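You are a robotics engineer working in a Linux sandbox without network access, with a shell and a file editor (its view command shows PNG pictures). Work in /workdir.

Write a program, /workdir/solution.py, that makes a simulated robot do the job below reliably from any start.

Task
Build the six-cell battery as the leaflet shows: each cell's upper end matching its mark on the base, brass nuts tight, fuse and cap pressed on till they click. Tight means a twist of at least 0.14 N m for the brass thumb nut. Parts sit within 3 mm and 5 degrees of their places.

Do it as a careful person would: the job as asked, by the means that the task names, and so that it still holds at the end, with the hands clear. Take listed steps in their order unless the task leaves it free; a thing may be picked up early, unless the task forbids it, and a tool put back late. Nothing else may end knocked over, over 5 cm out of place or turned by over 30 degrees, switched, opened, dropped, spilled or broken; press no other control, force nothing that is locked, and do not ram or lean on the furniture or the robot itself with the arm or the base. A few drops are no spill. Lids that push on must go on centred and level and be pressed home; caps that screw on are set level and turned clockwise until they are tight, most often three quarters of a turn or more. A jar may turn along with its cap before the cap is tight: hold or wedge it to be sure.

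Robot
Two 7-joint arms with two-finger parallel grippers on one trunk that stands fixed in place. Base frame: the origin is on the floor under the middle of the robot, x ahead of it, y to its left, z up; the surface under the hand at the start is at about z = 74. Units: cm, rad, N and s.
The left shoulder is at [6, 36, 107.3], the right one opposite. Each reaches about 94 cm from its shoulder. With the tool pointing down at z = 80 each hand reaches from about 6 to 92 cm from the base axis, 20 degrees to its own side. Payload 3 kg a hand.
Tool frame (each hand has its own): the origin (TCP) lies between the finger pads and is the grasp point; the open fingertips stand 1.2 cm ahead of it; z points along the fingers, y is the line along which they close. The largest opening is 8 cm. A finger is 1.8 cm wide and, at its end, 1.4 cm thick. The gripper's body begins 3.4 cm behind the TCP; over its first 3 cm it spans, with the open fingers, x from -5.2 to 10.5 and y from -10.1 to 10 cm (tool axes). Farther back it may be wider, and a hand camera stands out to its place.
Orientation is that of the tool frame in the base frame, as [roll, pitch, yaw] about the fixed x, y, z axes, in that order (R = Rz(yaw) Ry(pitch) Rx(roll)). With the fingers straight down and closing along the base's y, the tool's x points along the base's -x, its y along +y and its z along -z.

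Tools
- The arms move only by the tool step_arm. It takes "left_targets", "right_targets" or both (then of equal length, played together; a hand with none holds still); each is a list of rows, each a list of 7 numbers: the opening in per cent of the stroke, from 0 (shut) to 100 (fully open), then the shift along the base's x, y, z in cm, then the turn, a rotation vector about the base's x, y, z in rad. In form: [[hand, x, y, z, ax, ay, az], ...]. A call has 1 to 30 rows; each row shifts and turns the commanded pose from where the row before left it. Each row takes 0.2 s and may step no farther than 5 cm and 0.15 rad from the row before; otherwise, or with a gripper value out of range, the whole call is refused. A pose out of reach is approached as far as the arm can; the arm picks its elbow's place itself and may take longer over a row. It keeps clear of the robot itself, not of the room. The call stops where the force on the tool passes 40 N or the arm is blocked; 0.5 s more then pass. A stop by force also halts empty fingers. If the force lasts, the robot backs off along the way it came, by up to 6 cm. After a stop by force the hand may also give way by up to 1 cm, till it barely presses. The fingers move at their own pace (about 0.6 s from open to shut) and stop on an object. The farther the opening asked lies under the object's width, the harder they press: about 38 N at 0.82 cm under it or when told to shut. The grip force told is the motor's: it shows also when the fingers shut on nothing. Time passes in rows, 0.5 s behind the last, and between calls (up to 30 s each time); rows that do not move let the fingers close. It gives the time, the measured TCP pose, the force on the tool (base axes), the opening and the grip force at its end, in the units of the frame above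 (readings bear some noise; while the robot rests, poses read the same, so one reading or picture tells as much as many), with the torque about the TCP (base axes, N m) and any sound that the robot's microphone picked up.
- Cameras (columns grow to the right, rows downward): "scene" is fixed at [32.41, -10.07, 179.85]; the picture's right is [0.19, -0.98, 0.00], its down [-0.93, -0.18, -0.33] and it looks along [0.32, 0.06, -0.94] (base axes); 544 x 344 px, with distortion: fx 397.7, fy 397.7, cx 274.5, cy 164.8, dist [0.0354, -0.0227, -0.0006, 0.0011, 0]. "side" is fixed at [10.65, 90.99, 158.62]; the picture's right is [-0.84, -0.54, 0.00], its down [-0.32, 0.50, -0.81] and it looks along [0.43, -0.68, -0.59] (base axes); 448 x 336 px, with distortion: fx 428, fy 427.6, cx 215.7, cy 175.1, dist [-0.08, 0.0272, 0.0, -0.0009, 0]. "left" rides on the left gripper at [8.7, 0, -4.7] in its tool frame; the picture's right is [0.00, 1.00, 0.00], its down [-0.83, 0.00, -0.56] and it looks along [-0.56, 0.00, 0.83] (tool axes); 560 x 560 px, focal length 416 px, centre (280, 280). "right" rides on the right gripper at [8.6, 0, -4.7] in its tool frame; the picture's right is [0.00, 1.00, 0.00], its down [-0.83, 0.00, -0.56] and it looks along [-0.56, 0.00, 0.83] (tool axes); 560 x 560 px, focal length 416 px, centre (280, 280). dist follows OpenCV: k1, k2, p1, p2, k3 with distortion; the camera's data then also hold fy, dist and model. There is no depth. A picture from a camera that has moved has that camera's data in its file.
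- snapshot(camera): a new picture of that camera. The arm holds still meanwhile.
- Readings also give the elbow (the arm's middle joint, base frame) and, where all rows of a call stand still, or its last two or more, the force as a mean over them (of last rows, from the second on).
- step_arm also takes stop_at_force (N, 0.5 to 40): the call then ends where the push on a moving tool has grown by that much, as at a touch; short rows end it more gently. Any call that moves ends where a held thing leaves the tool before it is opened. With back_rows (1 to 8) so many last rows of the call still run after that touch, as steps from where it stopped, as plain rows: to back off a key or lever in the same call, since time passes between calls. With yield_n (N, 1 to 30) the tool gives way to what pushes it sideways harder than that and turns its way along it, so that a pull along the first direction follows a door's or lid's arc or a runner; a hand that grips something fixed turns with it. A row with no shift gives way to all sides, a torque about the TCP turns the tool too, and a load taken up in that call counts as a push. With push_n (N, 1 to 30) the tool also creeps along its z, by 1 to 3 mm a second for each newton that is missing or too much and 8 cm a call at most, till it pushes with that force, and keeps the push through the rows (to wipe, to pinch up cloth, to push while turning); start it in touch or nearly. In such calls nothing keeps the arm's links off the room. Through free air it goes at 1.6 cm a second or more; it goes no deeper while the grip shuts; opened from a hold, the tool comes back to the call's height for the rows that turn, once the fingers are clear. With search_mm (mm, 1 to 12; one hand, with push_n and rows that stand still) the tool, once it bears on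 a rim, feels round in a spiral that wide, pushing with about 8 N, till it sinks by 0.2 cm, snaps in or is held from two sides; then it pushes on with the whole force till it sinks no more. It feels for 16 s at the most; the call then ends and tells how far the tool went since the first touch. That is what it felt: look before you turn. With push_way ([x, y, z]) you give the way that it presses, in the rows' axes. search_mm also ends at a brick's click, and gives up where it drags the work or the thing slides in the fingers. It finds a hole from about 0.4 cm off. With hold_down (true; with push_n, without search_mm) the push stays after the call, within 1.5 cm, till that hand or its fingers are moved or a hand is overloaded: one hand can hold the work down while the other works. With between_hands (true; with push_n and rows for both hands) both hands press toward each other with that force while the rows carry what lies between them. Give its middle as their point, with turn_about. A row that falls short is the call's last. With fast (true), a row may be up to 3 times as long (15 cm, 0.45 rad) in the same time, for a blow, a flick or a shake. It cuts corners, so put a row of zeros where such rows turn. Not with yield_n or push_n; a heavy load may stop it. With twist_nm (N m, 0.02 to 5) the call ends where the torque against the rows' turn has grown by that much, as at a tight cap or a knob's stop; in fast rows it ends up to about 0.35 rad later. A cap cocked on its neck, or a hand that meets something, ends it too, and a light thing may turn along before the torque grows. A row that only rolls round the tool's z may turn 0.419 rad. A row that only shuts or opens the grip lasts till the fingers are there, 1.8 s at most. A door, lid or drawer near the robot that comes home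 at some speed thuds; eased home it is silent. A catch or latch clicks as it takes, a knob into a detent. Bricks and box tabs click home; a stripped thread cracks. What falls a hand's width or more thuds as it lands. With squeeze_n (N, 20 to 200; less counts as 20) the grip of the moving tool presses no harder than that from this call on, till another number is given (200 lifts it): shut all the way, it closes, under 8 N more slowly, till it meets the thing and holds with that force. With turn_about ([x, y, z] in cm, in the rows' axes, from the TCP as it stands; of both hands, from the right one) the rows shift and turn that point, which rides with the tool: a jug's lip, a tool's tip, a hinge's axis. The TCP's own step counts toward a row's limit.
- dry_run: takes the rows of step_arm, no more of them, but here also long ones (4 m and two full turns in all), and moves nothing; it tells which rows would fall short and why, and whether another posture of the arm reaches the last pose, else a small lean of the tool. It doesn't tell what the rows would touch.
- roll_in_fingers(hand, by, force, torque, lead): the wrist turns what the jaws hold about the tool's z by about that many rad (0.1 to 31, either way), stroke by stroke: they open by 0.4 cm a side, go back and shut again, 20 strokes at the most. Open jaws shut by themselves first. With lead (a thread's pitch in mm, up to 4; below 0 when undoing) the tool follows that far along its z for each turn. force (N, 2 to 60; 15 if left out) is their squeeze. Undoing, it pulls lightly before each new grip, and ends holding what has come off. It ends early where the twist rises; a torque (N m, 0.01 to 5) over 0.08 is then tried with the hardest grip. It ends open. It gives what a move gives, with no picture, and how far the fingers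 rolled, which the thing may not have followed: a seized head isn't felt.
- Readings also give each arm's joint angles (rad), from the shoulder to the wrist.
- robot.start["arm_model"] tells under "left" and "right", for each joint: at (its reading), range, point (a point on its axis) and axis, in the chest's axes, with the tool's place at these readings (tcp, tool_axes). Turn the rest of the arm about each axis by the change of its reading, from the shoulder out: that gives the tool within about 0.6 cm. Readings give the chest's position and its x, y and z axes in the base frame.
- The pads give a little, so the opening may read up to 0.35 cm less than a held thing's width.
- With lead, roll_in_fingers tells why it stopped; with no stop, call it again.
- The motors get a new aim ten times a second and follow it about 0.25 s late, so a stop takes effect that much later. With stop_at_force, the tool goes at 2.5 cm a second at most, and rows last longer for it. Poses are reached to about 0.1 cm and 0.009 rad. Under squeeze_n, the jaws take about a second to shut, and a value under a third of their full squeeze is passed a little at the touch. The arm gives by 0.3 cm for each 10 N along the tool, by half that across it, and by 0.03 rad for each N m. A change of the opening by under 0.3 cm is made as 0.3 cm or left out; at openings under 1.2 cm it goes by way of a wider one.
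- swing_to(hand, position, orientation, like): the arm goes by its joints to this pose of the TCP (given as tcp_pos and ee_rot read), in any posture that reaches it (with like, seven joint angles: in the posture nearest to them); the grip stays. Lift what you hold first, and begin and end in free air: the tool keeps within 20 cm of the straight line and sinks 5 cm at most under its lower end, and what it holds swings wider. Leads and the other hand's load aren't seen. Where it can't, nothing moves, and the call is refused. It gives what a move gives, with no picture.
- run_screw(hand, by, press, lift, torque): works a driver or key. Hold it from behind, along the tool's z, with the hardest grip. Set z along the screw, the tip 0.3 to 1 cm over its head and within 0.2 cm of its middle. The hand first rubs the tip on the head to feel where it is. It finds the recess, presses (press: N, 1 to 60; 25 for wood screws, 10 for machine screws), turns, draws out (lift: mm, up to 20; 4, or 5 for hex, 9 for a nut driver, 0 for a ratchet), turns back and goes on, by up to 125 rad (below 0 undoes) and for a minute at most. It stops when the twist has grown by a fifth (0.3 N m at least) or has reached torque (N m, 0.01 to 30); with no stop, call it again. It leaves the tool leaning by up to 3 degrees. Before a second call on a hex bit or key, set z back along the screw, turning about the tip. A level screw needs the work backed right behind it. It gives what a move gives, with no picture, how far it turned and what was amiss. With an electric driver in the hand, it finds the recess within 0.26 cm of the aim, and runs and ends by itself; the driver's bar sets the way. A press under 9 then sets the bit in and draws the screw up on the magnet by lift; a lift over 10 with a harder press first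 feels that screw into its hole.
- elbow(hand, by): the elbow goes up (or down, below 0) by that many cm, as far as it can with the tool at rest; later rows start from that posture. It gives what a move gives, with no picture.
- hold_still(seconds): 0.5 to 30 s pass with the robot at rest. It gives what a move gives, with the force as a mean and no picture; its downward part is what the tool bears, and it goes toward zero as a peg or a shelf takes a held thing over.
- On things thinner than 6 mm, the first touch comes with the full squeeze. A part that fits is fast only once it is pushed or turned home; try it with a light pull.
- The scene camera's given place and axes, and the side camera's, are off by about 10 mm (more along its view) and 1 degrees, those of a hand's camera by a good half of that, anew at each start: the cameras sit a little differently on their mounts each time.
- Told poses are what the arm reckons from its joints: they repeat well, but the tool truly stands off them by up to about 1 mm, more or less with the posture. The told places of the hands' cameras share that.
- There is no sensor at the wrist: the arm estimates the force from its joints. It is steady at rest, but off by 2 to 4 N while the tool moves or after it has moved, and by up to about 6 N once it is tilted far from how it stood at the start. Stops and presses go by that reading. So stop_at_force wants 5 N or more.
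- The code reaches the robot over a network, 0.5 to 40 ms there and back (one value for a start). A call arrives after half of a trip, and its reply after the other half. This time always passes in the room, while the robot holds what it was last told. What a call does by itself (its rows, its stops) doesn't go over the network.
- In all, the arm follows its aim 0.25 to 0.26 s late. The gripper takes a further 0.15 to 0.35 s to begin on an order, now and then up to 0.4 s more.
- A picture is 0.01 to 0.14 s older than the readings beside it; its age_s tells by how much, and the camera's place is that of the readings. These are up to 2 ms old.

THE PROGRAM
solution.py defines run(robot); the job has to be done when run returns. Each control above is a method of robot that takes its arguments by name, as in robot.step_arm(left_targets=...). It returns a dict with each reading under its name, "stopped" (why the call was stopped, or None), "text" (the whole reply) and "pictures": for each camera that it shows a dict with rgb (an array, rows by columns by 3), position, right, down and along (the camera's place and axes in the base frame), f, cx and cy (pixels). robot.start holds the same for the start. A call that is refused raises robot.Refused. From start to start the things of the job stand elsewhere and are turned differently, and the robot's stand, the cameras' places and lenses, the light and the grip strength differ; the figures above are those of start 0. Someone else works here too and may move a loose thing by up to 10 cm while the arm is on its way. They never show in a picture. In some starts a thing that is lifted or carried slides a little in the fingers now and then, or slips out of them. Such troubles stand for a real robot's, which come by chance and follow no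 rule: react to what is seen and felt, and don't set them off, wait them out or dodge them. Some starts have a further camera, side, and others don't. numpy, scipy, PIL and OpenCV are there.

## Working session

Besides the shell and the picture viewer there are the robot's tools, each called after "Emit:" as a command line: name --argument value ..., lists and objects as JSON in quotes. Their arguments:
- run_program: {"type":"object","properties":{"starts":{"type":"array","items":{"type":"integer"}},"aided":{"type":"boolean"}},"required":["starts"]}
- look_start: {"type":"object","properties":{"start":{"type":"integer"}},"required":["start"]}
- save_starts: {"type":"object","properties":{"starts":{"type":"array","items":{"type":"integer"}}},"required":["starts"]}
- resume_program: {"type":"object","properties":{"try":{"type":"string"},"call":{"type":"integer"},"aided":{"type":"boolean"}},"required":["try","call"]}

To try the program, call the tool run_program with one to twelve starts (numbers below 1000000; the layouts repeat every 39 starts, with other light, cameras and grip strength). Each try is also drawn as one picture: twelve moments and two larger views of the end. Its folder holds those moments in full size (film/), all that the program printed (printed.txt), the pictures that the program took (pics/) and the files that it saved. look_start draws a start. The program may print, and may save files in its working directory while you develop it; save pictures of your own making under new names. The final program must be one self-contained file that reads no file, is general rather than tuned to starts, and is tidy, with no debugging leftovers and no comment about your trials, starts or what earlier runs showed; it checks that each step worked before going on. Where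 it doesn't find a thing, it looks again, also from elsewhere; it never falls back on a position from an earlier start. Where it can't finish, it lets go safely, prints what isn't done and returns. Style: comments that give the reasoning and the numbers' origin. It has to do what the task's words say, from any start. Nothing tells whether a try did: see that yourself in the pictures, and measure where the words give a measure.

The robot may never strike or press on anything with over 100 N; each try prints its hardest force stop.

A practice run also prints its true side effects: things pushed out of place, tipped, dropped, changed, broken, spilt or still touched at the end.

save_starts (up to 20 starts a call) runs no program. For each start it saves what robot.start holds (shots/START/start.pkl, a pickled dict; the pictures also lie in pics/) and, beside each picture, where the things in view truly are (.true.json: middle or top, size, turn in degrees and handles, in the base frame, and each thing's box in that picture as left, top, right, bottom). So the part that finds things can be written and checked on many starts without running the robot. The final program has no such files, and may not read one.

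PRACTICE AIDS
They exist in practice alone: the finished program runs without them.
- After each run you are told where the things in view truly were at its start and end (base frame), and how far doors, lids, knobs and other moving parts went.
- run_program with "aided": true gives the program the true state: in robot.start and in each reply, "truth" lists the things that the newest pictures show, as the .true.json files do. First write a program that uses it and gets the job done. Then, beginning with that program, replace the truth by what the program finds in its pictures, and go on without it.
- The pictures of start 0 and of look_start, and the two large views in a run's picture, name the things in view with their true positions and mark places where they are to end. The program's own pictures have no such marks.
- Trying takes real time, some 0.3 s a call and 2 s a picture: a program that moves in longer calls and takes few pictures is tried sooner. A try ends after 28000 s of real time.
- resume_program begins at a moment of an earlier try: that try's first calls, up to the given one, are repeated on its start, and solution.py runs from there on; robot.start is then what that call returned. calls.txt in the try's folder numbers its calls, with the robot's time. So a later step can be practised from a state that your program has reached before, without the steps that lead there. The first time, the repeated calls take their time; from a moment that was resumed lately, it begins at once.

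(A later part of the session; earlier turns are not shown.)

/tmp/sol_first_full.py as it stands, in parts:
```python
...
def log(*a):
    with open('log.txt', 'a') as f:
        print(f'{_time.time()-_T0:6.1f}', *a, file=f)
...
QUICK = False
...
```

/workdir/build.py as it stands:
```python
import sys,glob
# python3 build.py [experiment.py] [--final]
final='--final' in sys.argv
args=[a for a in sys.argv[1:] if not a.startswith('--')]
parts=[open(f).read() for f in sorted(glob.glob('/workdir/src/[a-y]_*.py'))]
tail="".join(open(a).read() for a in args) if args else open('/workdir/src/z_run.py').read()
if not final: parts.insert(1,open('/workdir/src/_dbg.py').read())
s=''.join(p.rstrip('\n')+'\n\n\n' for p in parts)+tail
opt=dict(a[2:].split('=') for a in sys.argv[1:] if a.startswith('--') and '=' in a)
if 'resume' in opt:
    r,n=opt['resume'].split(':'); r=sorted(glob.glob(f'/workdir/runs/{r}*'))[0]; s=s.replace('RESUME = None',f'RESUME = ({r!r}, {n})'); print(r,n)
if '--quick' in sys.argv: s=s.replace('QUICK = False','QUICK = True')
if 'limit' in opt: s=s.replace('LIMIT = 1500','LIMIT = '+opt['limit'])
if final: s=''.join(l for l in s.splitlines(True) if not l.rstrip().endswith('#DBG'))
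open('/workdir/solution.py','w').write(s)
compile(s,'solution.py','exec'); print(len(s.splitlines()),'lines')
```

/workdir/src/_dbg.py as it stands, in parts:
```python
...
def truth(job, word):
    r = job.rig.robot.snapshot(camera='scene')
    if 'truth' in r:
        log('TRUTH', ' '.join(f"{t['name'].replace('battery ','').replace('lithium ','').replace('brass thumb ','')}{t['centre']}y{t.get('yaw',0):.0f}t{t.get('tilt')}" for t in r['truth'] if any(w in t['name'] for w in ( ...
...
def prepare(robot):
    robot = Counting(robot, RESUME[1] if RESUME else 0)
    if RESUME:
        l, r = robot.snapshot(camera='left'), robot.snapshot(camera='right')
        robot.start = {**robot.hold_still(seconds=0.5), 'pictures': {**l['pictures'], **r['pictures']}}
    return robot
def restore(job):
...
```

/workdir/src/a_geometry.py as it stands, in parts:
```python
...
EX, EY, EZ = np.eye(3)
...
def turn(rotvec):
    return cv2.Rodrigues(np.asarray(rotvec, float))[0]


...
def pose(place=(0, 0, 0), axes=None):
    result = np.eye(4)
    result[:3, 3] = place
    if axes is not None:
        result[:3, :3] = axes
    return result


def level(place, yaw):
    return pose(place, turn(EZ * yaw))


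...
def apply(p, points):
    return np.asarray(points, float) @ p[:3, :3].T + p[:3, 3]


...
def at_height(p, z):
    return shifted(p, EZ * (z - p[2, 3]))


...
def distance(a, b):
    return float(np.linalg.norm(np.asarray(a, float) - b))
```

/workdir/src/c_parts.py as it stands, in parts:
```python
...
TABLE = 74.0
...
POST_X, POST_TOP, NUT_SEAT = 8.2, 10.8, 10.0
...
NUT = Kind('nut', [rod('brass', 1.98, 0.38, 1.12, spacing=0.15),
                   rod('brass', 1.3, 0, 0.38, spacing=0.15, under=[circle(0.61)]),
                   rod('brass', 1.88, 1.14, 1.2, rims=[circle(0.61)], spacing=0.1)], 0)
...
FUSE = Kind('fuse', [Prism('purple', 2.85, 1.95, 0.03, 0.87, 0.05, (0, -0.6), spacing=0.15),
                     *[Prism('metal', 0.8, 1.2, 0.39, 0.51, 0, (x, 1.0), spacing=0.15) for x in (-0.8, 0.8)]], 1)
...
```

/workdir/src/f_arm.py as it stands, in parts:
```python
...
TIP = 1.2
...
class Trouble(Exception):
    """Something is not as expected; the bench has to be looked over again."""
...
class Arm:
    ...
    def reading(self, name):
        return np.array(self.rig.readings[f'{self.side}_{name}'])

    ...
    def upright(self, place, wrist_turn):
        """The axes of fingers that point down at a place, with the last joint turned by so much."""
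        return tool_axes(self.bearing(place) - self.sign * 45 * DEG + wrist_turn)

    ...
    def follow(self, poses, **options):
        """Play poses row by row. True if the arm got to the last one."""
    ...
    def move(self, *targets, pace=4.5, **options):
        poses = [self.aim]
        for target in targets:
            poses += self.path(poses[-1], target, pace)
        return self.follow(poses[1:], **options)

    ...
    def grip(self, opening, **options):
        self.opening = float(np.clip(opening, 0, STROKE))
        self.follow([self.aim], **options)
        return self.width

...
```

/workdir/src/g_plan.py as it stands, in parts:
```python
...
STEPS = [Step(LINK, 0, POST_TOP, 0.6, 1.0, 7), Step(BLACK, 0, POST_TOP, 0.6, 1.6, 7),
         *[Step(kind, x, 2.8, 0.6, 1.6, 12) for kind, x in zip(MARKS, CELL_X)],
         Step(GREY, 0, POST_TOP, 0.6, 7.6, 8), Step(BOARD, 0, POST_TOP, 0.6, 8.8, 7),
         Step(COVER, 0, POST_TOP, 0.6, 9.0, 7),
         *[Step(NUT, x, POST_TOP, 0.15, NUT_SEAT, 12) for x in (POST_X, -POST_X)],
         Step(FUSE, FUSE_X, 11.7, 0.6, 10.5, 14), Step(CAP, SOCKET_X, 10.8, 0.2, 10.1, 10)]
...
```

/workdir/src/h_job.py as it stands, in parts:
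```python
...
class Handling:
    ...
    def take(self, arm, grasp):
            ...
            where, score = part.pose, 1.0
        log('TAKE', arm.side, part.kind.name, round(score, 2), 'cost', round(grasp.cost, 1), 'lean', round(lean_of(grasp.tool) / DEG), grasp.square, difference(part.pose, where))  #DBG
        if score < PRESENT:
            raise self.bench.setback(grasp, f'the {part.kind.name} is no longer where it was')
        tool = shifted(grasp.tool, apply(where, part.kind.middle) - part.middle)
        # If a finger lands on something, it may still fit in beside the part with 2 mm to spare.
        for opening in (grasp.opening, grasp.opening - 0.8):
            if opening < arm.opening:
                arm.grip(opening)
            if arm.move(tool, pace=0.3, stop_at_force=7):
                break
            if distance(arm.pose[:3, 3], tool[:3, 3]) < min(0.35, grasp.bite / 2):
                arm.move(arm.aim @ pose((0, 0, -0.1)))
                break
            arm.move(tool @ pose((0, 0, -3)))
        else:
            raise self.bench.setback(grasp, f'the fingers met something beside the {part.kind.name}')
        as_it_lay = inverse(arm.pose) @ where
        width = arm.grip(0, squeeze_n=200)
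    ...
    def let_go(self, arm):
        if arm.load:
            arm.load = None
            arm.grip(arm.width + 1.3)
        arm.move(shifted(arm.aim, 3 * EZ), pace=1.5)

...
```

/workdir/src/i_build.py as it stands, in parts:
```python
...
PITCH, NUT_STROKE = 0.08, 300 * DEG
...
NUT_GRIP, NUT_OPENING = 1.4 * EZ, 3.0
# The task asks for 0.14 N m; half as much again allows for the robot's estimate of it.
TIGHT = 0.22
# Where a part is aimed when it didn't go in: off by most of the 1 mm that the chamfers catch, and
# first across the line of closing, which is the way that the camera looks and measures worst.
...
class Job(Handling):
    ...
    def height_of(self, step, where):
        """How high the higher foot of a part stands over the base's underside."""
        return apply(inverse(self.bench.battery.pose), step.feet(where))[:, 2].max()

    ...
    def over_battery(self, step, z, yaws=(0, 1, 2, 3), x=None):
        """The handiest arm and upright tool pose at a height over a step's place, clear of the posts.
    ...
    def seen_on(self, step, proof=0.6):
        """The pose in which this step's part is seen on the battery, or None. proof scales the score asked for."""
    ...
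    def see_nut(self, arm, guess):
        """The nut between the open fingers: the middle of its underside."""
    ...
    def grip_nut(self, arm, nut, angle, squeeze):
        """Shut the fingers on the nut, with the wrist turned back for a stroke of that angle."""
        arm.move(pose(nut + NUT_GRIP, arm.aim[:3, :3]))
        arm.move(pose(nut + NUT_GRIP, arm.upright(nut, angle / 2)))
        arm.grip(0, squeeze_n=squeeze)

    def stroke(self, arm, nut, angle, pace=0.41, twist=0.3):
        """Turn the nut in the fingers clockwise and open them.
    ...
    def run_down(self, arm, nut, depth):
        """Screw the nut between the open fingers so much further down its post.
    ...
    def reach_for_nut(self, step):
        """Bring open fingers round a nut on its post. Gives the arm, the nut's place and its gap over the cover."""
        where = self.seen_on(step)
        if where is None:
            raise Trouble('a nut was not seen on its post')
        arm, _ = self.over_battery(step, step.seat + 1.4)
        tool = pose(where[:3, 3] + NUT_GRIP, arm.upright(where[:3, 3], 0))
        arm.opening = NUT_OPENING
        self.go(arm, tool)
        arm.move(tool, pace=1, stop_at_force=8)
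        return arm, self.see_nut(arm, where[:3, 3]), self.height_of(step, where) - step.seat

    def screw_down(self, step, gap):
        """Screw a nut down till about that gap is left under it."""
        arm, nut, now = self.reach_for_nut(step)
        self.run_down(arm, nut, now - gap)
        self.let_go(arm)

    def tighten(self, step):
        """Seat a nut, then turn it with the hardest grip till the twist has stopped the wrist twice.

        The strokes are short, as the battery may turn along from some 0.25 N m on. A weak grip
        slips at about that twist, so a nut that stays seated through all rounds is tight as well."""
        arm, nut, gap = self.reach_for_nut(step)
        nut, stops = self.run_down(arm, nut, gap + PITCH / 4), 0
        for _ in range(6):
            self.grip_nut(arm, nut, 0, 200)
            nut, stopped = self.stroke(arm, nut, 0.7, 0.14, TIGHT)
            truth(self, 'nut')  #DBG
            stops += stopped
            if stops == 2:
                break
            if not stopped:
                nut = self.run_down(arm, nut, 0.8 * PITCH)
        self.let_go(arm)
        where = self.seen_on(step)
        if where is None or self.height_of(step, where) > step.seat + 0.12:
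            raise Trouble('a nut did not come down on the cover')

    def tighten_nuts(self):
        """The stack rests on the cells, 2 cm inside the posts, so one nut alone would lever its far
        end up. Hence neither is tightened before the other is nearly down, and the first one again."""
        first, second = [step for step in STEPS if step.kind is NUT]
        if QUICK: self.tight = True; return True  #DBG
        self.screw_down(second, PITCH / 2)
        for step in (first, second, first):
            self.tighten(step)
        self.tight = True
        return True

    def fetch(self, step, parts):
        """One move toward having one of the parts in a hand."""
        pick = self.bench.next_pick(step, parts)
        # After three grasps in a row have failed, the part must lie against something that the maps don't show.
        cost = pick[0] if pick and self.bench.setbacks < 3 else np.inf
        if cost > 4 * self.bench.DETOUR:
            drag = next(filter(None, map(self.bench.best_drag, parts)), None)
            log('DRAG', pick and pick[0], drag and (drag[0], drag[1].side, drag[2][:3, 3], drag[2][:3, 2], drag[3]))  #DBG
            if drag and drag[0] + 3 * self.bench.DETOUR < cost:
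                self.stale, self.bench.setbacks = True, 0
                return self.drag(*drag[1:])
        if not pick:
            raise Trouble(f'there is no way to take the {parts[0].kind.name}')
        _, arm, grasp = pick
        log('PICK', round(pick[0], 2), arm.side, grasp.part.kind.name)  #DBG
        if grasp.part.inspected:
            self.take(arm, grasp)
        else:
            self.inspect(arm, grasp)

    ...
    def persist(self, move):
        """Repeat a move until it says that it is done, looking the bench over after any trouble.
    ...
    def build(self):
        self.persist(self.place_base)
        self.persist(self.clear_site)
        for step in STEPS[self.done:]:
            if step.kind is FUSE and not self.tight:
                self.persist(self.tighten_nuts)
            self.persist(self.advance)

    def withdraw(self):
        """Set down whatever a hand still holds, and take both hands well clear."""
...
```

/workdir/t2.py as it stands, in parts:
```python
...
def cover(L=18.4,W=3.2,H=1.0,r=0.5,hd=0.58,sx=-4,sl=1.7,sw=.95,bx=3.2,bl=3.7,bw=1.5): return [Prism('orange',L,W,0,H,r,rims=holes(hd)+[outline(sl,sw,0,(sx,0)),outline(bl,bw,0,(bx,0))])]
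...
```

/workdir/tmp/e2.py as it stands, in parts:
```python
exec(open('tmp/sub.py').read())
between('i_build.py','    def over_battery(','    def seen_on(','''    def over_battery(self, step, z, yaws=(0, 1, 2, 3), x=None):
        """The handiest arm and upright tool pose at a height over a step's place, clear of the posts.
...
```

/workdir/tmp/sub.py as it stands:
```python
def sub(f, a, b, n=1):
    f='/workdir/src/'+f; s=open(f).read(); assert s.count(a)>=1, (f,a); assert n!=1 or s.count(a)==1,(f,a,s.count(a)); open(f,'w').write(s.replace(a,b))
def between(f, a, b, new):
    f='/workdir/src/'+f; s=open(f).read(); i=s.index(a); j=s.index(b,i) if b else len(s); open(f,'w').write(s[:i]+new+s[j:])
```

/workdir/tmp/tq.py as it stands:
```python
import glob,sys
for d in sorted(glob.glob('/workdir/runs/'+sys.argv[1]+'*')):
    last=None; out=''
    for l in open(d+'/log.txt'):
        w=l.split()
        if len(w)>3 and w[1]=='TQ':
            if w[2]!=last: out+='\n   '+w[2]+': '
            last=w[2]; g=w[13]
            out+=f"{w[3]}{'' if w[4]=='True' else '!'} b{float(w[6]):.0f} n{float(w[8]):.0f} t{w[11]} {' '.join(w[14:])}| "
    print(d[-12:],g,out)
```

View /workdir/pics/a.png

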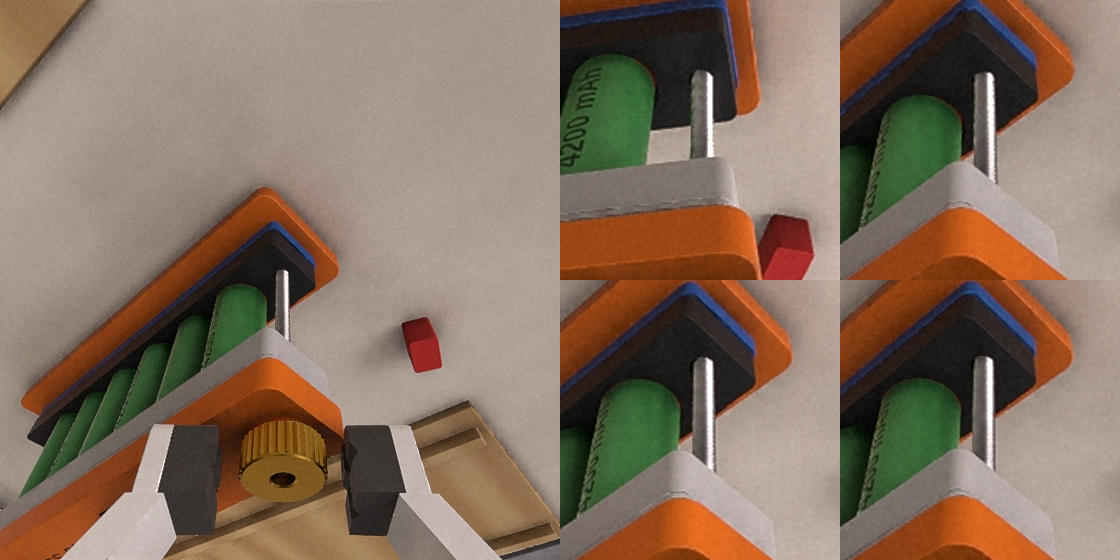

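```bash
cd /workdir && cat tmp/sub.py && rm -rf old/src_final1 && cp -r src old/src_final1 && python3 - <<'EOF'
exec(open('tmp/sub.py').read())
f='i_build.py'
between(f,"# The task asks for 0.14 N m; half","# Where a part is aimed","""# The twist that the task asks for. The wrist's estimate of it wanders by 0.1 N m, so it can only
# tell a seated nut from a free one.
TIGHT = 0.14
""")
sub(f,"""        arm, _ = self.over_battery(step, step.seat + 1.4)
        tool = pose(where[:3, 3] + NUT_GRIP, arm.upright(where[:3, 3], 0))
""","""        arm, across = self.over_battery(step, step.seat + 1.4, yaws=(0, 2))
        tool = pose(where[:3, 3] + NUT_GRIP, across[:3, :3])
""")
sub(f,'''"""Bring open fingers round a nut on its post. Gives the arm, the nut's place and its gap over the cover."""''',
'''"""Bring open fingers round a nut on its post, to close across the battery.

        Gives the arm, the nut's place and its gap over the cover."""''')
between(f,"    def screw_down(self, step, gap):","    def fetch(self, step, parts):",'''    def screw_down(self, step, gap):
        """Screw a nut down till about that gap is left under it."""
        arm, nut, now = self.reach_for_nut(step)
        self.run_down(arm, nut, now - gap)
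        self.let_go(arm)
        return True

    def try_twist(self, arm, nut, twist):
        """A stroke with the hardest grip; a short one, as the battery may turn along from 0.25 N m on."""
        self.grip_nut(arm, nut, 0, 200)
        return self.stroke(arm, nut, 0.7, 0.14, twist)

    def seat(self, step):
        """Run a nut down till a clear twist has stopped the wrist twice.

        A weak grip may slip first, but six rounds are 4 mm, which is more than the gap can be."""
        arm, nut, gap = self.reach_for_nut(step)
        nut, stops = self.run_down(arm, nut, gap + PITCH / 4), 0
        for _ in range(6):
            nut, stopped = self.try_twist(arm, nut, TIGHT + 0.08)
            truth(self, 'nut')  #DBG
            stops += stopped
            if stops == 2:
                break
            if not stopped:
                nut = self.run_down(arm, nut, 0.8 * PITCH)
        self.let_go(arm)
        return True

    def pressed_stroke(self, arm, nut, across):
        """Turn a seated nut by 0.6 rad while the fingertips press the cover down on both sides of it."""
        # 2 mm round the nut leave 4 mm of each fingertip on the cover.
        arm.opening = 2.4
        arm.move(pose(nut + NUT_GRIP, arm.aim[:3, :3]))
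        arm.move(pose(nut + NUT_GRIP, turn(0.3 * EZ) @ across))
        # Aimed 6 mm into the cover, the arm presses with 12 to 20 N.
        arm.move(at_height(arm.aim, TABLE + NUT_SEAT + TIP - 0.6), pace=0.3)
        log('PRESS', arm.reading('ft_force'), arm.pose[2, 3])  #DBG
        # Holding a strong hand to 36 N keeps the battery from turning along.
        arm.grip(0, squeeze_n=36)
        arm.follow([arm.aim @ level((0, 0, 0), 0.1 * k) for k in range(1, 7)])
        log('PRESS', arm.reading('ft_force'), arm.pose[2, 3], arm.width, arm.reading('gripper_force'))  #DBG
        arm.opening = NUT_OPENING
        arm.move(at_height(arm.aim, nut[2] + NUT_GRIP[2]))
        truth(self, 'nut')  #DBG
        return self.see_nut(arm, nut)

    def tighten(self, step):
        """Turn a seated nut on, well past the twist asked for, and check it.

        The pads slip at about 0.0065 N m for each newton of grip, which leaves a weak hand no margin.
        Pressing the cover takes load off the nut, so that it turns some 40 degrees further; the
        cover springs back against it, and that adds about 0.1 N m. Four strokes cover all of that."""
        arm, nut, _ = self.reach_for_nut(step)
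        across = arm.aim[:3, :3]
        nut = self.run_down(arm, nut, 0.8 * PITCH)
        truth(self, 'nut')  #DBG
        for _ in range(4):
            nut = self.pressed_stroke(arm, nut, across)
        felt = any(self.try_twist(arm, nut, TIGHT)[1] for _ in range(3))
        truth(self, 'nut')  #DBG
        self.let_go(arm)
        where = self.seen_on(step)
        if not felt or where is None or self.height_of(step, where) > step.seat + 0.12:
            raise Trouble('a nut did not come down on the cover')
        return True

    def tighten_nuts(self):
        """The stack rests on the cells, 2 cm inside the posts, so one nut alone would lever its far
        end up. Hence the two nuts take turns, and neither is tightened before both are seated."""
        first, second = [step for step in STEPS if step.kind is NUT]
        if QUICK: self.tight = True; return  #DBG
        self.persist(lambda: self.screw_down(second, PITCH / 2))
        for work, step in itertools.product((self.seat, self.tighten), (first, second)):
            self.persist(lambda: work(step))
        self.tight = True

''')
sub(f,"self.persist(self.tighten_nuts)","self.tighten_nuts()")
EOF
cat > exp/torque4.py <<'EOF'
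def run(robot):
    robot = prepare(robot)
    job = Job(robot)
    restore(job)
    job.persist(job.place_base)
    job.persist(job.clear_site)
    for step in STEPS[job.done:]:
        if step.kind is FUSE: break
        job.persist(job.advance)
    job.tighten_nuts()
    def yaws(step):
        r = robot.snapshot(camera='scene')['truth']
        place = apply(job.bench.battery.pose, (step.x, 0, 10.6))
        b = [t for t in r if 'battery base' in t['name']]
        n = sorted([t for t in r if 'brass' in t['name']], key=lambda t: distance(np.array(t['centre']), place))
        return np.array([b[0]['yaw'] if b else np.nan, n[0]['yaw'] if n and distance(np.array(n[0]['centre']), place) < 6 else np.nan])
    first, second = [s for s in STEPS if s.kind is NUT]
    def test(step, plan):
        arm, nut, gap = job.reach_for_nut(step)
        across = arm.aim[:3, :3]
        for kind in plan:
            # h: plain 30 N, clockwise; u: plain 26 N, undoing; E: pressed hard with the full grip
            squeeze, angle, depth = dict(h=(30, 0.6, -0.2), u=(27, -0.6, -0.2), E=(200, 0.6, 1.0))[kind]
            arm.opening = 2.4
            arm.move(pose(nut + NUT_GRIP, arm.aim[:3, :3]))
            arm.move(pose(nut + NUT_GRIP, turn(angle / 2 * EZ) @ across))
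            arm.move(at_height(arm.aim, TABLE + NUT_SEAT + TIP - depth), pace=0.3)
            arm.grip(0, squeeze_n=squeeze)
            y0, job.rig.heard = yaws(step), ''
            free = arm.follow([arm.aim @ level((0, 0, 0), angle / 6 * k) for k in range(1, 7)])
            g, f = arm.reading('gripper_force'), arm.reading('ft_force')[2]
            y1 = yaws(step)
            arm.opening = NUT_OPENING
            arm.move(at_height(arm.aim, nut[2] + NUT_GRIP[2]))
            d = (y0 - y1 + 180) % 360 - 180
            log('TQ', step.x, kind, free, 'base', d[0], 'nut', d[1] - d[0], 'torque', 0, f, 'grip', g, 'CRACK' * ('crack' in job.rig.heard))
            nut = job.see_nut(arm, nut)
        job.let_go(arm)
        return True
    job.persist(lambda: test(second, 'hu'))
    job.persist(lambda: test(first, 'huEEEE'))
    job.withdraw()
EOF
grep -n "STATE" runs/052_start228/log.txt | tail -2
```

```text
def sub(f, a, b, n=1):
    f='/workdir/src/'+f; s=open(f).read(); assert s.count(a)>=1, (f,a); assert n!=1 or s.count(a)==1,(f,a,s.count(a)); open(f,'w').write(s.replace(a,b))
def between(f, a, b, new):
    f='/workdir/src/'+f; s=open(f).read(); i=s.index(a); j=s.index(b,i) if b else len(s); open(f,'w').write(s[:i]+new+s[j:])
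906: 916.5 STATE 643 12
914: 920.4 STATE 648 13
```

```bash
cd /workdir && python3 - <<'EOF'
exec(open('tmp/sub.py').read())
f='i_build.py'
sub(f,"""        arm.opening = 2.4
        arm.move(pose(nut + NUT_GRIP, arm.aim[:3, :3]))""","""        arm.opening = opening = 2.4
        arm.move(pose(nut + NUT_GRIP, arm.aim[:3, :3]))""")
sub(f,"""        arm.opening = NUT_OPENING
        arm.move(at_height(arm.aim, nut[2] + NUT_GRIP[2]))
""","""        arm.grip(opening)
        arm.move(at_height(arm.aim, nut[2] + NUT_GRIP[2]))
""")
s=open('exp/torque4.py').read().replace("""            arm.opening = NUT_OPENING
            arm.move(at_h""","""            arm.grip(2.4)
            arm.move(at_h""")
open('exp/torque4.py','w').write(s)
EOF
python3 build.py exp/torque4.py --limit=9000
```

```text
2608 lines
```

Emit:
run_program --starts '[227,228,151,217,220,216]' --aided true

```text
start 227: the program ran to its end; ended at 1332 s after 1146 calls; force stops 6, the hardest at 41 N; side effects: none; picture: runs/055_start227/film.png
truly, at the start (base frame, cm): battery base middle [58.9, 4.8, 79.4], turned -102.0 degrees; link strip middle [57.0, 26.4, 75.7], turned -88.0 degrees; black cell holder middle [69.0, 26.7, 76.0], turned -88.0 degrees; grey cell holder middle [39.2, 17.0, 74.6], turned -8.0 degrees; contact board middle [75.5, 32.3, 76.3], turned -103.0 degrees; battery cover middle [62.8, 32.2, 75.8], turned 99.0 degrees; lithium cell middle [67.2, -7.8, 77.5], turned -179.0 degrees; lithium cell middle [70.2, -18.8, 78.1], turned -90.0 degrees; lithium cell middle [68.2, -29.5, 77.5], turned -92.0 degrees; lithium cell middle [75.4, -13.6, 78.1], turned -90.0 degrees; lithium cell middle [66.7, 9.4, 77.5], turned -66.0 degrees; lithium cell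 middle [70.2, -24.0, 78.1], turned -90.0 degrees; brass thumb nut middle [57.8, -29.1, 74.8], turned -80.0 degrees; brass thumb nut middle [43.3, 1.0, 74.6], turned 177.0 degrees; purple fuse middle [44.3, -17.5, 74.4], turned 150.0 degrees; red socket cap middle [48.2, 2.9, 74.8], turned -25.0 degrees
truly, at the end (base frame, cm): battery base middle [60.6, 0.1, 79.4], turned -162.0 degrees; link strip middle [60.5, 0.1, 75.3], turned -162.0 degrees; black cell holder middle [60.7, 0.1, 76.2], turned -162.0 degrees; grey cell holder middle [60.6, 0.1, 82.2], turned -162.0 degrees; contact board middle [60.6, 0.1, 83.8], turned -162.0 degrees; battery cover middle [60.6, 0.1, 83.5], turned -162.0 degrees; lithium cell middle [61.8, 0.5, 79.1], turned 109.0 degrees; lithium cell middle [64.1, 1.3, 79.1], turned -132.0 degrees; lithium cell middle [66.4, 2.0, 79.1], turned -125.0 degrees; lithium cell middle [55.0, -1.7, 79.1], turned -132.0 degrees; lithium cell middle [57.3, -1.0, 79.1], turned -153.0 degrees; lithium cell middle [59.6, -0.2, 79.1], turned -132.0 degrees; brass thumb nut middle [68.4, 2.6, 84.6], turned -88.0 degrees; brass thumb nut middle [52.8, -2.3, 84.6], turned 103.0 degrees; purple fuse middle [44.3, -17.5, 74.4], turned 150.0 degrees; red socket cap middle [48.2, 2.9, 74.8], turned -25.0 degrees
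Looking again, as the cover slipped out of the fingers.
Looking again, as a nut was not seen on its post.

start 228: the program ran to its end; ended at 1188 s after 1058 calls; force stops 4, the hardest at 44 N; side effects: none; picture: runs/055_start228/film.png
truly, at the start (base frame, cm): battery base middle [63.0, 0.0, 79.4], turned -90.0 degrees; link strip middle [45.3, -3.0, 74.3], turned 9.0 degrees; black cell holder middle [69.2, 6.1, 75.3], turned -92.0 degrees; grey cell holder middle [44.5, 18.3, 75.0], turned 15.0 degrees; contact board middle [75.7, 22.2, 76.4], turned -89.0 degrees; battery cover middle [53.8, 27.5, 75.7], turned -167.0 degrees; lithium cell middle [53.4, 2.8, 77.5], turned 159.0 degrees; lithium cell middle [71.3, -19.3, 78.1], turned -86.0 degrees; lithium cell middle [74.1, -7.1, 77.5], turned -179.0 degrees; lithium cell middle [76.1, -13.7, 78.1], turned -86.0 degrees; lithium cell middle [74.3, -1.3, 77.5], turned 169.0 degrees; lithium cell middle [71.6, -24.5, 78.1], turned -86.0 degrees; brass thumb nut middle [68.4, -32.1, 74.6], turned -142.0 degrees; brass thumb nut middle [39.0, -17.0, 74.6], turned 111.0 degrees; purple fuse middle [45.6, -17.2, 74.4], turned -168.0 degrees; red socket cap middle [41.8, -29.1, 74.8], turned -20.0 degrees
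truly, at the end (base frame, cm): battery base middle [66.4, -2.1, 79.4], turned -138.0 degrees; link strip middle [66.5, -2.1, 75.3], turned 42.0 degrees; black cell holder middle [66.5, -2.0, 76.2], turned -138.0 degrees; grey cell holder middle [66.5, -2.1, 82.2], turned 42.0 degrees; contact board middle [66.5, -2.0, 83.8], turned -138.0 degrees; battery cover middle [66.4, -2.1, 83.5], turned -138.0 degrees; lithium cell middle [67.3, -1.2, 79.1], turned 112.0 degrees; lithium cell middle [62.1, -6.1, 79.1], turned -104.0 degrees; lithium cell middle [70.9, 2.0, 79.1], turned 148.0 degrees; lithium cell middle [69.2, 0.4, 79.1], turned -104.0 degrees; lithium cell middle [63.8, -4.4, 79.1], turned 166.0 degrees; lithium cell middle [65.6, -2.8, 79.1], turned -104.0 degrees; brass thumb nut middle [72.5, 3.4, 84.6], turned 170.0 degrees; brass thumb nut middle [60.4, -7.6, 84.6], turned 73.0 degrees; purple fuse middle [45.6, -17.2, 74.4], turned -168.0 degrees; red socket cap middle [41.8, -29.1, 74.8], turned -20.0 degrees
Looking again, as the nut is no longer where it was.

start 151: the program ran to its end; ended at 3911 s after 3434 calls; force stops 43, the hardest at 50 N; side effects: none; picture: runs/055_start151/film.png
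truly, at the start (base frame, cm): battery base middle [64.3, 15.4, 79.4], turned 0.0 degrees; link strip middle [58.2, 37.2, 75.7], turned -90.0 degrees; black cell holder middle [70.2, 37.2, 76.0], turned -90.0 degrees; grey cell holder middle [46.4, 21.0, 74.6], turned 94.0 degrees; contact board middle [76.2, 37.2, 76.4], turned -90.0 degrees; battery cover middle [64.2, 37.2, 75.9], turned -90.0 degrees; lithium cell middle [55.8, 22.4, 77.5], turned 76.0 degrees; lithium cell middle [69.2, -2.6, 78.1], turned -93.0 degrees; lithium cell middle [59.5, 7.6, 77.5], turned -121.0 degrees; lithium cell middle [74.7, 2.3, 78.1], turned -93.0 degrees; lithium cell middle [69.1, -14.7, 77.5], turned -165.0 degrees; lithium cell middle [68.9, -7.8, 78.1], turned -93.0 degrees; brass thumb nut middle [77.2, -16.4, 74.6], turned -100.0 degrees; brass thumb nut middle [35.8, 10.4, 74.6], turned -2.0 degrees; purple fuse middle [64.6, 22.2, 74.4], turned 126.0 degrees; red socket cap middle [52.7, -5.7, 75.4], turned 41.0 degrees
truly, at the end (base frame, cm): battery base middle [61.0, 49.5, 79.4], turned -86.0 degrees; link strip middle [61.0, 49.5, 75.3], turned 95.0 degrees; black cell holder middle [61.0, 49.6, 76.2], turned 95.0 degrees; grey cell holder middle [61.0, 49.6, 82.2], turned -85.0 degrees; contact board middle [61.0, 49.6, 83.8], turned -85.0 degrees; battery cover middle [61.0, 49.6, 83.5], turned -85.0 degrees; lithium cell middle [60.5, 55.7, 79.1], turned -119.0 degrees; lithium cell middle [60.7, 53.3, 79.1], turned 83.0 degrees; lithium cell middle [61.3, 46.1, 79.1], turned 63.0 degrees; lithium cell middle [61.5, 43.7, 79.1], turned 80.0 degrees; lithium cell middle [60.9, 50.9, 79.1], turned 52.0 degrees; lithium cell middle [61.1, 48.5, 79.1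], turned 106.0 degrees; brass thumb nut middle [61.6, 41.4, 84.6], turned 6.0 degrees; brass thumb nut middle [60.4, 57.7, 84.6], turned -170.0 degrees; purple fuse middle [64.9, 15.8, 74.4], turned 88.0 degrees; red socket cap middle [32.4, -14.8, 75.4], turned 78.0 degrees
Looking again, as the battery is no longer where it was.
Looking again, as the battery is no longer where it was.
Looking again, as the battery is no longer where it was.
Looking again, as the battery is no longer where it was.
Looking again, as the battery is no longer where it was.
Looking again, as the battery is no longer where it was.
Looking again, as a nut was not seen on its post.
Looking again, as the battery is no longer where it was.
Looking again, as the battery is no longer where it was.
Looking again, as the battery is no longer where it was.
Looking again, as the battery is no longer where it was.
Looking again, as the battery is no longer where it was.
Looking again, as the battery is no longer where it was.
Looking again, as the battery is no longer where it was.
Looking again, as the battery is no longer where it was.
Looking again, as the battery is no longer where it was.
Looking again, as the battery is no longer where it was.
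Looking again, as the battery is no longer where it was.
Looking again, as the battery is no longer where it was.
Looking again, as the battery is no longer where it was.
Looking again, as the battery is no longer where it was.

start 217: the program ran to its end; ended at 1779 s after 1544 calls; force stops 8, the hardest at 44 N; side effects: none; picture: runs/055_start217/film.png
truly, at the start (base frame, cm): battery base middle [64.5, 4.9, 79.4], turned -172.0 degrees; link strip middle [56.2, 25.8, 75.7], turned -95.0 degrees; black cell holder middle [70.3, 27.0, 76.0], turned -92.0 degrees; grey cell holder middle [37.8, 18.0, 74.6], turned -31.0 degrees; contact board middle [78.0, 31.5, 76.3], turned -93.0 degrees; battery cover middle [64.3, 27.2, 75.9], turned -92.0 degrees; lithium cell middle [70.7, -28.7, 77.5], turned -180.0 degrees; lithium cell middle [68.6, -14.8, 78.1], turned -88.0 degrees; lithium cell middle [81.3, -18.9, 77.5], turned -143.0 degrees; lithium cell middle [73.6, -9.4, 78.1], turned -88.0 degrees; lithium cell middle [77.5, 10.8, 77.5], turned -1.0 degrees; lithium cell middle [68.7, -20.0, 78.1], turned -88.0 degrees; brass thumb nut middle [64.8, -2.4, 74.6], turned 64.0 degrees; brass thumb nut middle [48.7, 5.5, 74.6], turned 94.0 degrees; purple fuse middle [42.5, -22.7, 74.4], turned 5.0 degrees; red socket cap middle [50.0, 11.7, 74.8], turned -110.0 degrees
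truly, at the end (base frame, cm): battery base middle [57.8, 13.1, 79.4], turned 91.0 degrees; link strip middle [57.7, 13.1, 75.3], turned 91.0 degrees; black cell holder middle [57.7, 13.1, 76.2], turned 91.0 degrees; grey cell holder middle [57.8, 13.1, 82.2], turned 91.0 degrees; contact board middle [57.8, 13.1, 83.8], turned 91.0 degrees; battery cover middle [57.7, 13.1, 83.5], turned 91.0 degrees; lithium cell middle [57.9, 7.0, 79.1], turned 46.0 degrees; lithium cell middle [57.7, 14.2, 79.1], turned 123.0 degrees; lithium cell middle [57.7, 16.6, 79.1], turned 62.0 degrees; lithium cell middle [57.8, 9.4, 79.1], turned 122.0 degrees; lithium cell middle [57.8, 11.8, 79.1], turned 123.0 degrees; lithium cell middle [57.6, 19.0, 79.1], turned 123.0 degrees; brass thumb nut middle [57.9, 4.9, 84.6], turned 80.0 degrees; brass thumb nut middle [57.6, 21.3, 84.6], turned -113.0 degrees; purple fuse middle [42.5, -22.7, 74.4], turned 5.0 degrees; red socket cap middle [50.1, 18.4, 74.8], turned -39.0 degrees
Looking again, as the cover slipped out of the fingers.
Looking again, as the nut slipped out of the fingers.
Looking again, as the battery is no longer where it was.
Looking again, as the battery is no longer where it was.

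start 220: the program ran to its end; ended at 1484 s after 1319 calls; force stops 7, the hardest at 47 N; side effects: none; picture: runs/055_start220/film.png
truly, at the start (base frame, cm): battery base middle [66.1, 0.5, 79.4], turned -88.0 degrees; link strip middle [57.3, 22.8, 75.7], turned -90.0 degrees; black cell holder middle [69.3, 22.9, 76.0], turned -90.0 degrees; grey cell holder middle [46.2, 28.9, 75.0], turned 58.0 degrees; contact board middle [75.3, 22.9, 76.4], turned -90.0 degrees; battery cover middle [41.8, 1.5, 74.5], turned -27.0 degrees; lithium cell middle [72.2, -33.2, 77.5], turned 73.0 degrees; lithium cell middle [68.9, -20.1, 78.1], turned -85.0 degrees; lithium cell middle [72.7, 6.9, 77.5], turned -123.0 degrees; lithium cell middle [73.6, -14.5, 78.1], turned -85.0 degrees; lithium cell middle [73.0, -5.6, 77.5], turned 97.0 degrees; lithium cell middle [69.4, -25.3, 78.1], turned -85.0 degrees; brass thumb nut middle [48.4, -31.0, 74.6], turned -169.0 degrees; brass thumb nut middle [57.6, -2.3, 74.6], turned -34.0 degrees; purple fuse middle [41.0, -8.0, 74.4], turned 16.0 degrees; red socket cap middle [83.4, -20.8, 74.8], turned 123.0 degrees
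truly, at the end (base frame, cm): battery base middle [61.9, 7.5, 79.4], turned 128.0 degrees; link strip middle [61.9, 7.5, 75.3], turned 128.0 degrees; black cell holder middle [61.9, 7.5, 76.2], turned 128.0 degrees; grey cell holder middle [62.0, 7.5, 82.2], turned -52.0 degrees; contact board middle [62.0, 7.5, 83.8], turned 128.0 degrees; battery cover middle [61.9, 7.6, 83.5], turned 128.0 degrees; lithium cell middle [65.7, 2.7, 79.1], turned -24.0 degrees; lithium cell middle [64.2, 4.6, 79.1], turned 163.0 degrees; lithium cell middle [59.7, 10.4, 79.1], turned 65.0 degrees; lithium cell middle [58.2, 12.2, 79.1], turned 148.0 degrees; lithium cell middle [62.7, 6.5, 79.1], turned -16.0 degrees; lithium cell middle [61.2, 8.4, 79.1], turned 163.0 degrees; brass thumb nut middle [56.9, 14.0, 84.6], turned 147.0 degrees; brass thumb nut middle [67.0, 1.0, 84.6], turned 159.0 degrees; purple fuse middle [41.0, -8.0, 74.4], turned 16.0 degrees; red socket cap middle [83.4, -20.8, 74.8], turned 123.0 degrees
Looking again, as the nut slipped out of the fingers.
Looking again, as the battery is no longer where it was.
Looking again, as the battery is no longer where it was.

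start 216: the program ran to its end; ended at 2047 s after 1795 calls; force stops 9, the hardest at 46 N; side effects: none; picture: runs/055_start216/film.png
truly, at the start (base frame, cm): battery base middle [69.1, 3.5, 79.4], turned -28.0 degrees; link strip middle [58.2, 22.2, 75.7], turned -90.0 degrees; black cell holder middle [70.2, 22.2, 76.0], turned -90.0 degrees; grey cell holder middle [48.7, 8.3, 74.9], turned 89.0 degrees; contact board middle [76.2, 22.2, 76.4], turned -90.0 degrees; battery cover middle [64.2, 22.2, 75.9], turned -90.0 degrees; lithium cell middle [77.7, -12.6, 77.5], turned -135.0 degrees; lithium cell middle [66.5, -18.0, 78.1], turned -89.0 degrees; lithium cell middle [57.3, -7.8, 77.5], turned -153.0 degrees; lithium cell middle [71.5, -12.7, 78.1], turned -89.0 degrees; lithium cell middle [39.0, -5.7, 77.5], turned 74.0 degrees; lithium cell middle [66.6, -23.2, 78.1], turned -89.0 degrees; brass thumb nut middle [50.9, -3.8, 74.6], turned -106.0 degrees; brass thumb nut middle [42.8, 4.5, 74.6], turned -160.0 degrees; purple fuse middle [44.3, -9.1, 74.4], turned -122.0 degrees; red socket cap middle [66.1, -31.8, 74.8], turned -150.0 degrees
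truly, at the end (base frame, cm): battery base middle [55.0, 15.5, 79.4], turned 112.0 degrees; link strip middle [55.1, 15.5, 75.3], turned 112.0 degrees; black cell holder middle [55.0, 15.6, 76.2], turned 111.0 degrees; grey cell holder middle [55.0, 15.6, 82.2], turned -68.0 degrees; contact board middle [55.0, 15.6, 83.8], turned 112.0 degrees; battery cover middle [55.0, 15.6, 83.5], turned 112.0 degrees; lithium cell middle [53.7, 19.0, 79.1], turned 126.0 degrees; lithium cell middle [52.8, 21.2, 79.1], turned 113.0 degrees; lithium cell middle [55.5, 14.5, 79.1], turned 50.0 degrees; lithium cell middle [54.5, 16.8, 79.1], turned 145.0 degrees; lithium cell middle [57.2, 10.0, 79.1], turned -82.0 degrees; lithium cell middle [56.3, 12.3, 79.1], turned 145.0 degrees; brass thumb nut middle [52.0, 23.2, 84.6], turned -159.0 degrees; brass thumb nut middle [58.1, 7.9, 84.6], turned 165.0 degrees; purple fuse middle [44.3, -9.1, 74.4], turned -122.0 degrees; red socket cap middle [66.1, -31.8, 74.8], turned -150.0 degrees
Looking again, as the battery is no longer where it was.
Looking again, as the battery is no longer where it was.
Looking again, as the battery is no longer where it was.
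Looking again, as the nut is not where it was.
Looking again, as the battery is no longer where it was.
Looking again, as the battery is no longer where it was.
```

```bash
cd /workdir && cp old/final_1.py solution.py; python3 tmp/tq.py 055; cat > tmp/cl.py <<'EOF'
# the pressed strokes of debug runs: force before/after, nut and base rotation
import glob,re,sys,numpy as np
for d in sorted(sum([glob.glob('/workdir/runs/'+a+'*') for a in sys.argv[1:]],[])):
    out=''; prev=None; side=0; P=[]; st=[]; g=''
    for l in open(d+'/log.txt'):
        w=l.split()
        if len(w)<2: continue
        if w[1]=='TQ': break
        if w[1]=='TROUBLE' and prev: out+=' TROUBLE '+' '.join(w[2:6])
        if w[1]=='SEEN' and w[2]=='nut' and '[' in l: side=int(float(l.split('[')[1].split()[0])>0); g=float(l.split('[')[1].replace(']','').split()[2])-10; out+=f" |{'BA'[side]}{g:.2f}" if prev else ''
        if w[1]=='PRESS': P.append(float(l.split('[')[1].split(']')[0].split()[2])); grip=w[-1]
        if w[1]=='STROKE': st.append(('h' if w[2]=='0.7' else 's')+('!' if w[3]=='False' else ''))
        if w[1]=='TRUTH':
            T=[(n.strip(),np.array(eval(p)),int(y)) for n,p,y,t in re.findall(r'([a-z][a-z ]*)\[([^\]]*)\]y(-?\d+)t(\w+)',l)]
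            b=[t for t in T if t[0]=='base']; N=[t for t in T if t[0]=='nut' and t[1][2]>84]
            if not b or len(N)<2: continue
            b=b[0]; a=np.radians(b[2]); N.sort(key=lambda t:(t[1]-b[1])@(np.cos(a),np.sin(a),0)); rel=[t[2]-b[2] for t in N]+[b[2]]
            if prev and (P or st):
                db=(prev[2]-rel[2]+180)%360-180
                out+=' '+(f"P{P[0]:.0f}" if P else ''.join(st))+f">{(prev[side]-rel[side]+8)%360-8}"+(f"b{db}" if abs(db)>1 else '')
            prev=rel; P=[]; st=[]
    print(d.split('/')[-1].replace('_start',':'),grip,out)
EOF
python3 tmp/cl.py 055
```

```text
055_start151 45.0 
   -8.2: h b0 n0 t0.5 | u b0 n0 t1.2 | 
   8.2: h b0 n0 t4.2 | u b0 n0 t3.0 | E b20 n8 t23.3 | E b28 n2 t7.6 | E b30 n2 t5.4 | E b30 n1 t24.4 | 
055_start216 25.9 
   -8.2: h b0 n0 t-1.2 | u b0 n0 t-0.5 | 
   8.2: h b0 n0 t0.0 | u b0 n0 t-0.1 | E b2 n10 t-0.7 | E b0 n0 t0.1 | E b5 n7 t26.3 | E b10 n3 t2.7 | 
055_start217 26.7 
   -8.2: h b1 n0 t0.3 | u b0 n0 t-1.0 | 
   8.2: h b0 n0 t-0.8 | u b0 n0 t-0.4 | E b17 n2 t2.1 | E b5 n18 t25.4 | E b2 n23 t3.1 | E b9 n2 t-0.1 | 
055_start220 24.9 
   -8.2: h b0 n0 t1.5 | u b0 n-1 t1.8 | 
   8.2: h b0 n0 t1.5 | u b0 n0 t0.7 | E b18 n14 t-0.1 | E b5 n4 t1.7 | E b1 n0 t22.4 | E b2 n1 t6.2 | 
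055_start227 41.1 
   -8.2: h b0 n0 t0.6 | u b0 n0 t-1.1 | 
   8.2: h b0 n0 t-0.7 | u b0 n0 t-0.1 | E! b4 n1 t0.4 | E b1 n23 t20.3 | E b17 n6 t3.9 | E b20 n4 t-1.2 | 
055_start228 45.0 
   -8.2: h b0 n0 t-1.3 | u b0 n0 t-0.2 | 
   8.2: h b0 n0 t-0.4 | u b0 n0 t-2.4 | E! b2 n1 t-0.4 | E b19 n14 t17.4 | E b7 n26 t1.1 | E b1 n32 t22.4 | 
055:151 34.1  |B0.22 |A0.20 sssssssh!>244 h>38 sh!>42b3 |B0.01 sh!>105 h!>0 |A-0.01 s>1b2 P18>12b3 P17>4b4 P18>0b3 P16>13b7 h!>0 TROUBLE the battery is no |A0.02 s>0 P14>13b11 P27>1b32 P33>5b7 P15>10b23 h!>1 TROUBLE the battery is no |A0.02 s>0 P15>11b11 P28>14b16 P3>7b20 P18>4b28 h!>-1b2 TROUBLE the battery is no |A0.03 s>-1 P15>16b2 P27>0b25 P14>1 P15>15b15 h!>-2 TROUBLE the battery is no |A0.01 s>0b2 P15>13b5 P30>7b3 P14>9b9 P30>0 hh!>-1b37 TROUBLE the battery is no |A0.03 s>0 P17>12b5 P16>8b22 P34>-3 P14>2b29 h!>0 TROUBLE the battery is no |A0.56 TROUBLE a nut was not |A0.02 s>-1b2 P14>1b28 P27>1b26 P35>-1b2 P15>0b31 h!>-2 TROUBLE the battery is no |A0.03 s>-1 P19>1b6 P18>2b12 P32>-1 P17>1b29 h!>-1b-4 TROUBLE the battery is no |A0.04 s>0 P15>2b31 P31>0b31 P4>0b29 P15>1b25 h!>-2 TROUBLE the battery is no |A0.02 s!>-1b5 P11>-1b16 P23>1b32 P24>-2b11 P26>0 h!>-1b-26 |A0.02 TROUBLE the battery is no |B0.04 s!>-1 P18>0 P18>0b27 P5>0b32 P18>0b26 h!>0 TROUBLE the battery is no |B-0.01 s>0 P14>0b30 P27>0b30 P29>1b7 P33>-1b2 h!>1b-5 TROUBLE the battery is no |B0.03 s>0 P20>0b28 P36>-1b2 P23>2b29 P20>-1b31 h!>-2b4 TROUBLE the battery is no |B0.02 s!>0 P17>1 P19>3 P19>20b11 P5>18b12 h!>0 TROUBLE the battery is no |B0.05 s>6b4 P22>11b10 P39>14b7 P20>5b3 P21>1 h!>0 TROUBLE the battery is no |B0.04 s!>0 P20>2b3 P23>10b6 P22>13b14 P37>3b2 h!>0 TROUBLE the battery is no |B0.07 s>0b2 P21>0 P19>0 TROUBLE the battery is no P20>17b29 |B0.03 TROUBLE the battery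 is no P20>30b76 |B0.02 P19>2b33 P35>0b12 h!>-1 TROUBLE the battery is no |B0.03 s!>0 P19>1b3 P18>0 P20>-1b9 P24>0b16 h!>0b-2 |B0.06 TROUBLE the battery is no |B-0.00
055:216 25.9  |B0.27 |A-0.01 sssssh>74b4 sh>318 sh!>325 h>39 sh!>206 |B0.04 sh!>0b2 h>0 sh!>0 |A0.03 s!>0b2 P12>0 P16>0 P25>0b9 P29>0b6 h!>-4 TROUBLE the battery is no |A0.02 s>4 P11>0 P21>0 P31>0b3 P4>0 h!>0 |A0.02 |B0.00 s>0 P12>18b4 P26>2 P14>22b5 P28>31 h!>0b3 TROUBLE the battery is no |B-0.03 s!>0 P12>18b2 P25>17b2 P5>9b20 P14>27b3 h!>0 TROUBLE the battery is no |B0.01 TROUBLE the nut is not s!>0b4 |B0.01 s>1 P11>13b15 P11>16b13 P12>15b15 P11>3b28 h!>0 TROUBLE the battery is no |B0.04 s>1b2 P13>3b26 P26>7b7 P35>2b4 P14>16b3 h!>-1 TROUBLE the battery is no |B0.04 s>-1b2 P14>6b3 P24>14b4 P34>6 P15>0 h!>-1 |B0.03 |B0.03
055:217 25.6  |B0.24 |A0.21 sssssssh>319 sh!>3b2 h!>1 |B0.04 sh!>67 h!>0 |A0.04 s>-1b2 P16>32 P25>1 P14>26 P24>26b4 h!>-3b-10 |A0.03 |B0.02 s>1 P14>13b9 P24>23b5 P35>0b2 P12>22b6 h!>17 TROUBLE the battery is no |B0.04 s>0 P12>3b31 P20>16b16 P27>26b3 P36>23 h!>1 TROUBLE the battery is no |B0.02 s>-1b2 P14>19b5 P24>3 P13>20b8 P26>-1 h!>0 |B0.05 |B0.03
055:220 25.3  |B0.27 |A0.04 sssssh>289 sh>326 sh!>307 h!>14 |B0.02 sh>2 s!h!>1 h!>0 |A0.01 s>30 P10>20 P22>18b12 P32>4b-2 P11>26 h!>3 |A0.04 |B0.01 s!>1 P10>20b2 P23>17 P6>14b12 P13>28b5 h!>0b2 TROUBLE the battery is no |B0.03 s>0b4 P11>9b17 P20>16b5 P29>22b8 P35>7b24 h!>0 TROUBLE the battery is no |B0.02 s>-1b4 P12>16b5 P23>18b7 P33>12b4 P4>12b2 h!>1 |B-0.01 |B0.03
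055:227 31.4  |B0.23 |A0.15 ssssssh>81 sh!>236 h!>-5 |B0.31 TROUBLE a nut was not |B0.01 sh>136 sh!>14 h!>0 |A-0.02 s>0b2 P13>30 P24>2 P14>27 P26>7 h!>0 |A-0.01 |B0.01 s>0b2 P11>31 P20>27b3 P29>0 P10>22b7 h!>2 |B0.04 |B0.04
055:228 34.1  |B0.23 |A0.18 ssssssh>220 s!h!>25 h!>1 |B0.03 s!h>212 sh!>35 h!>0 |A0.02 s>0b2 P11>25 P22>21 P36>4 P10>21b5 h!>-1 |A0.01 |B0.03 s!>0 P9>26b4 P18>33b2 P27>29 P35>3b4 h!>1 |B0.02 |B0.02
```

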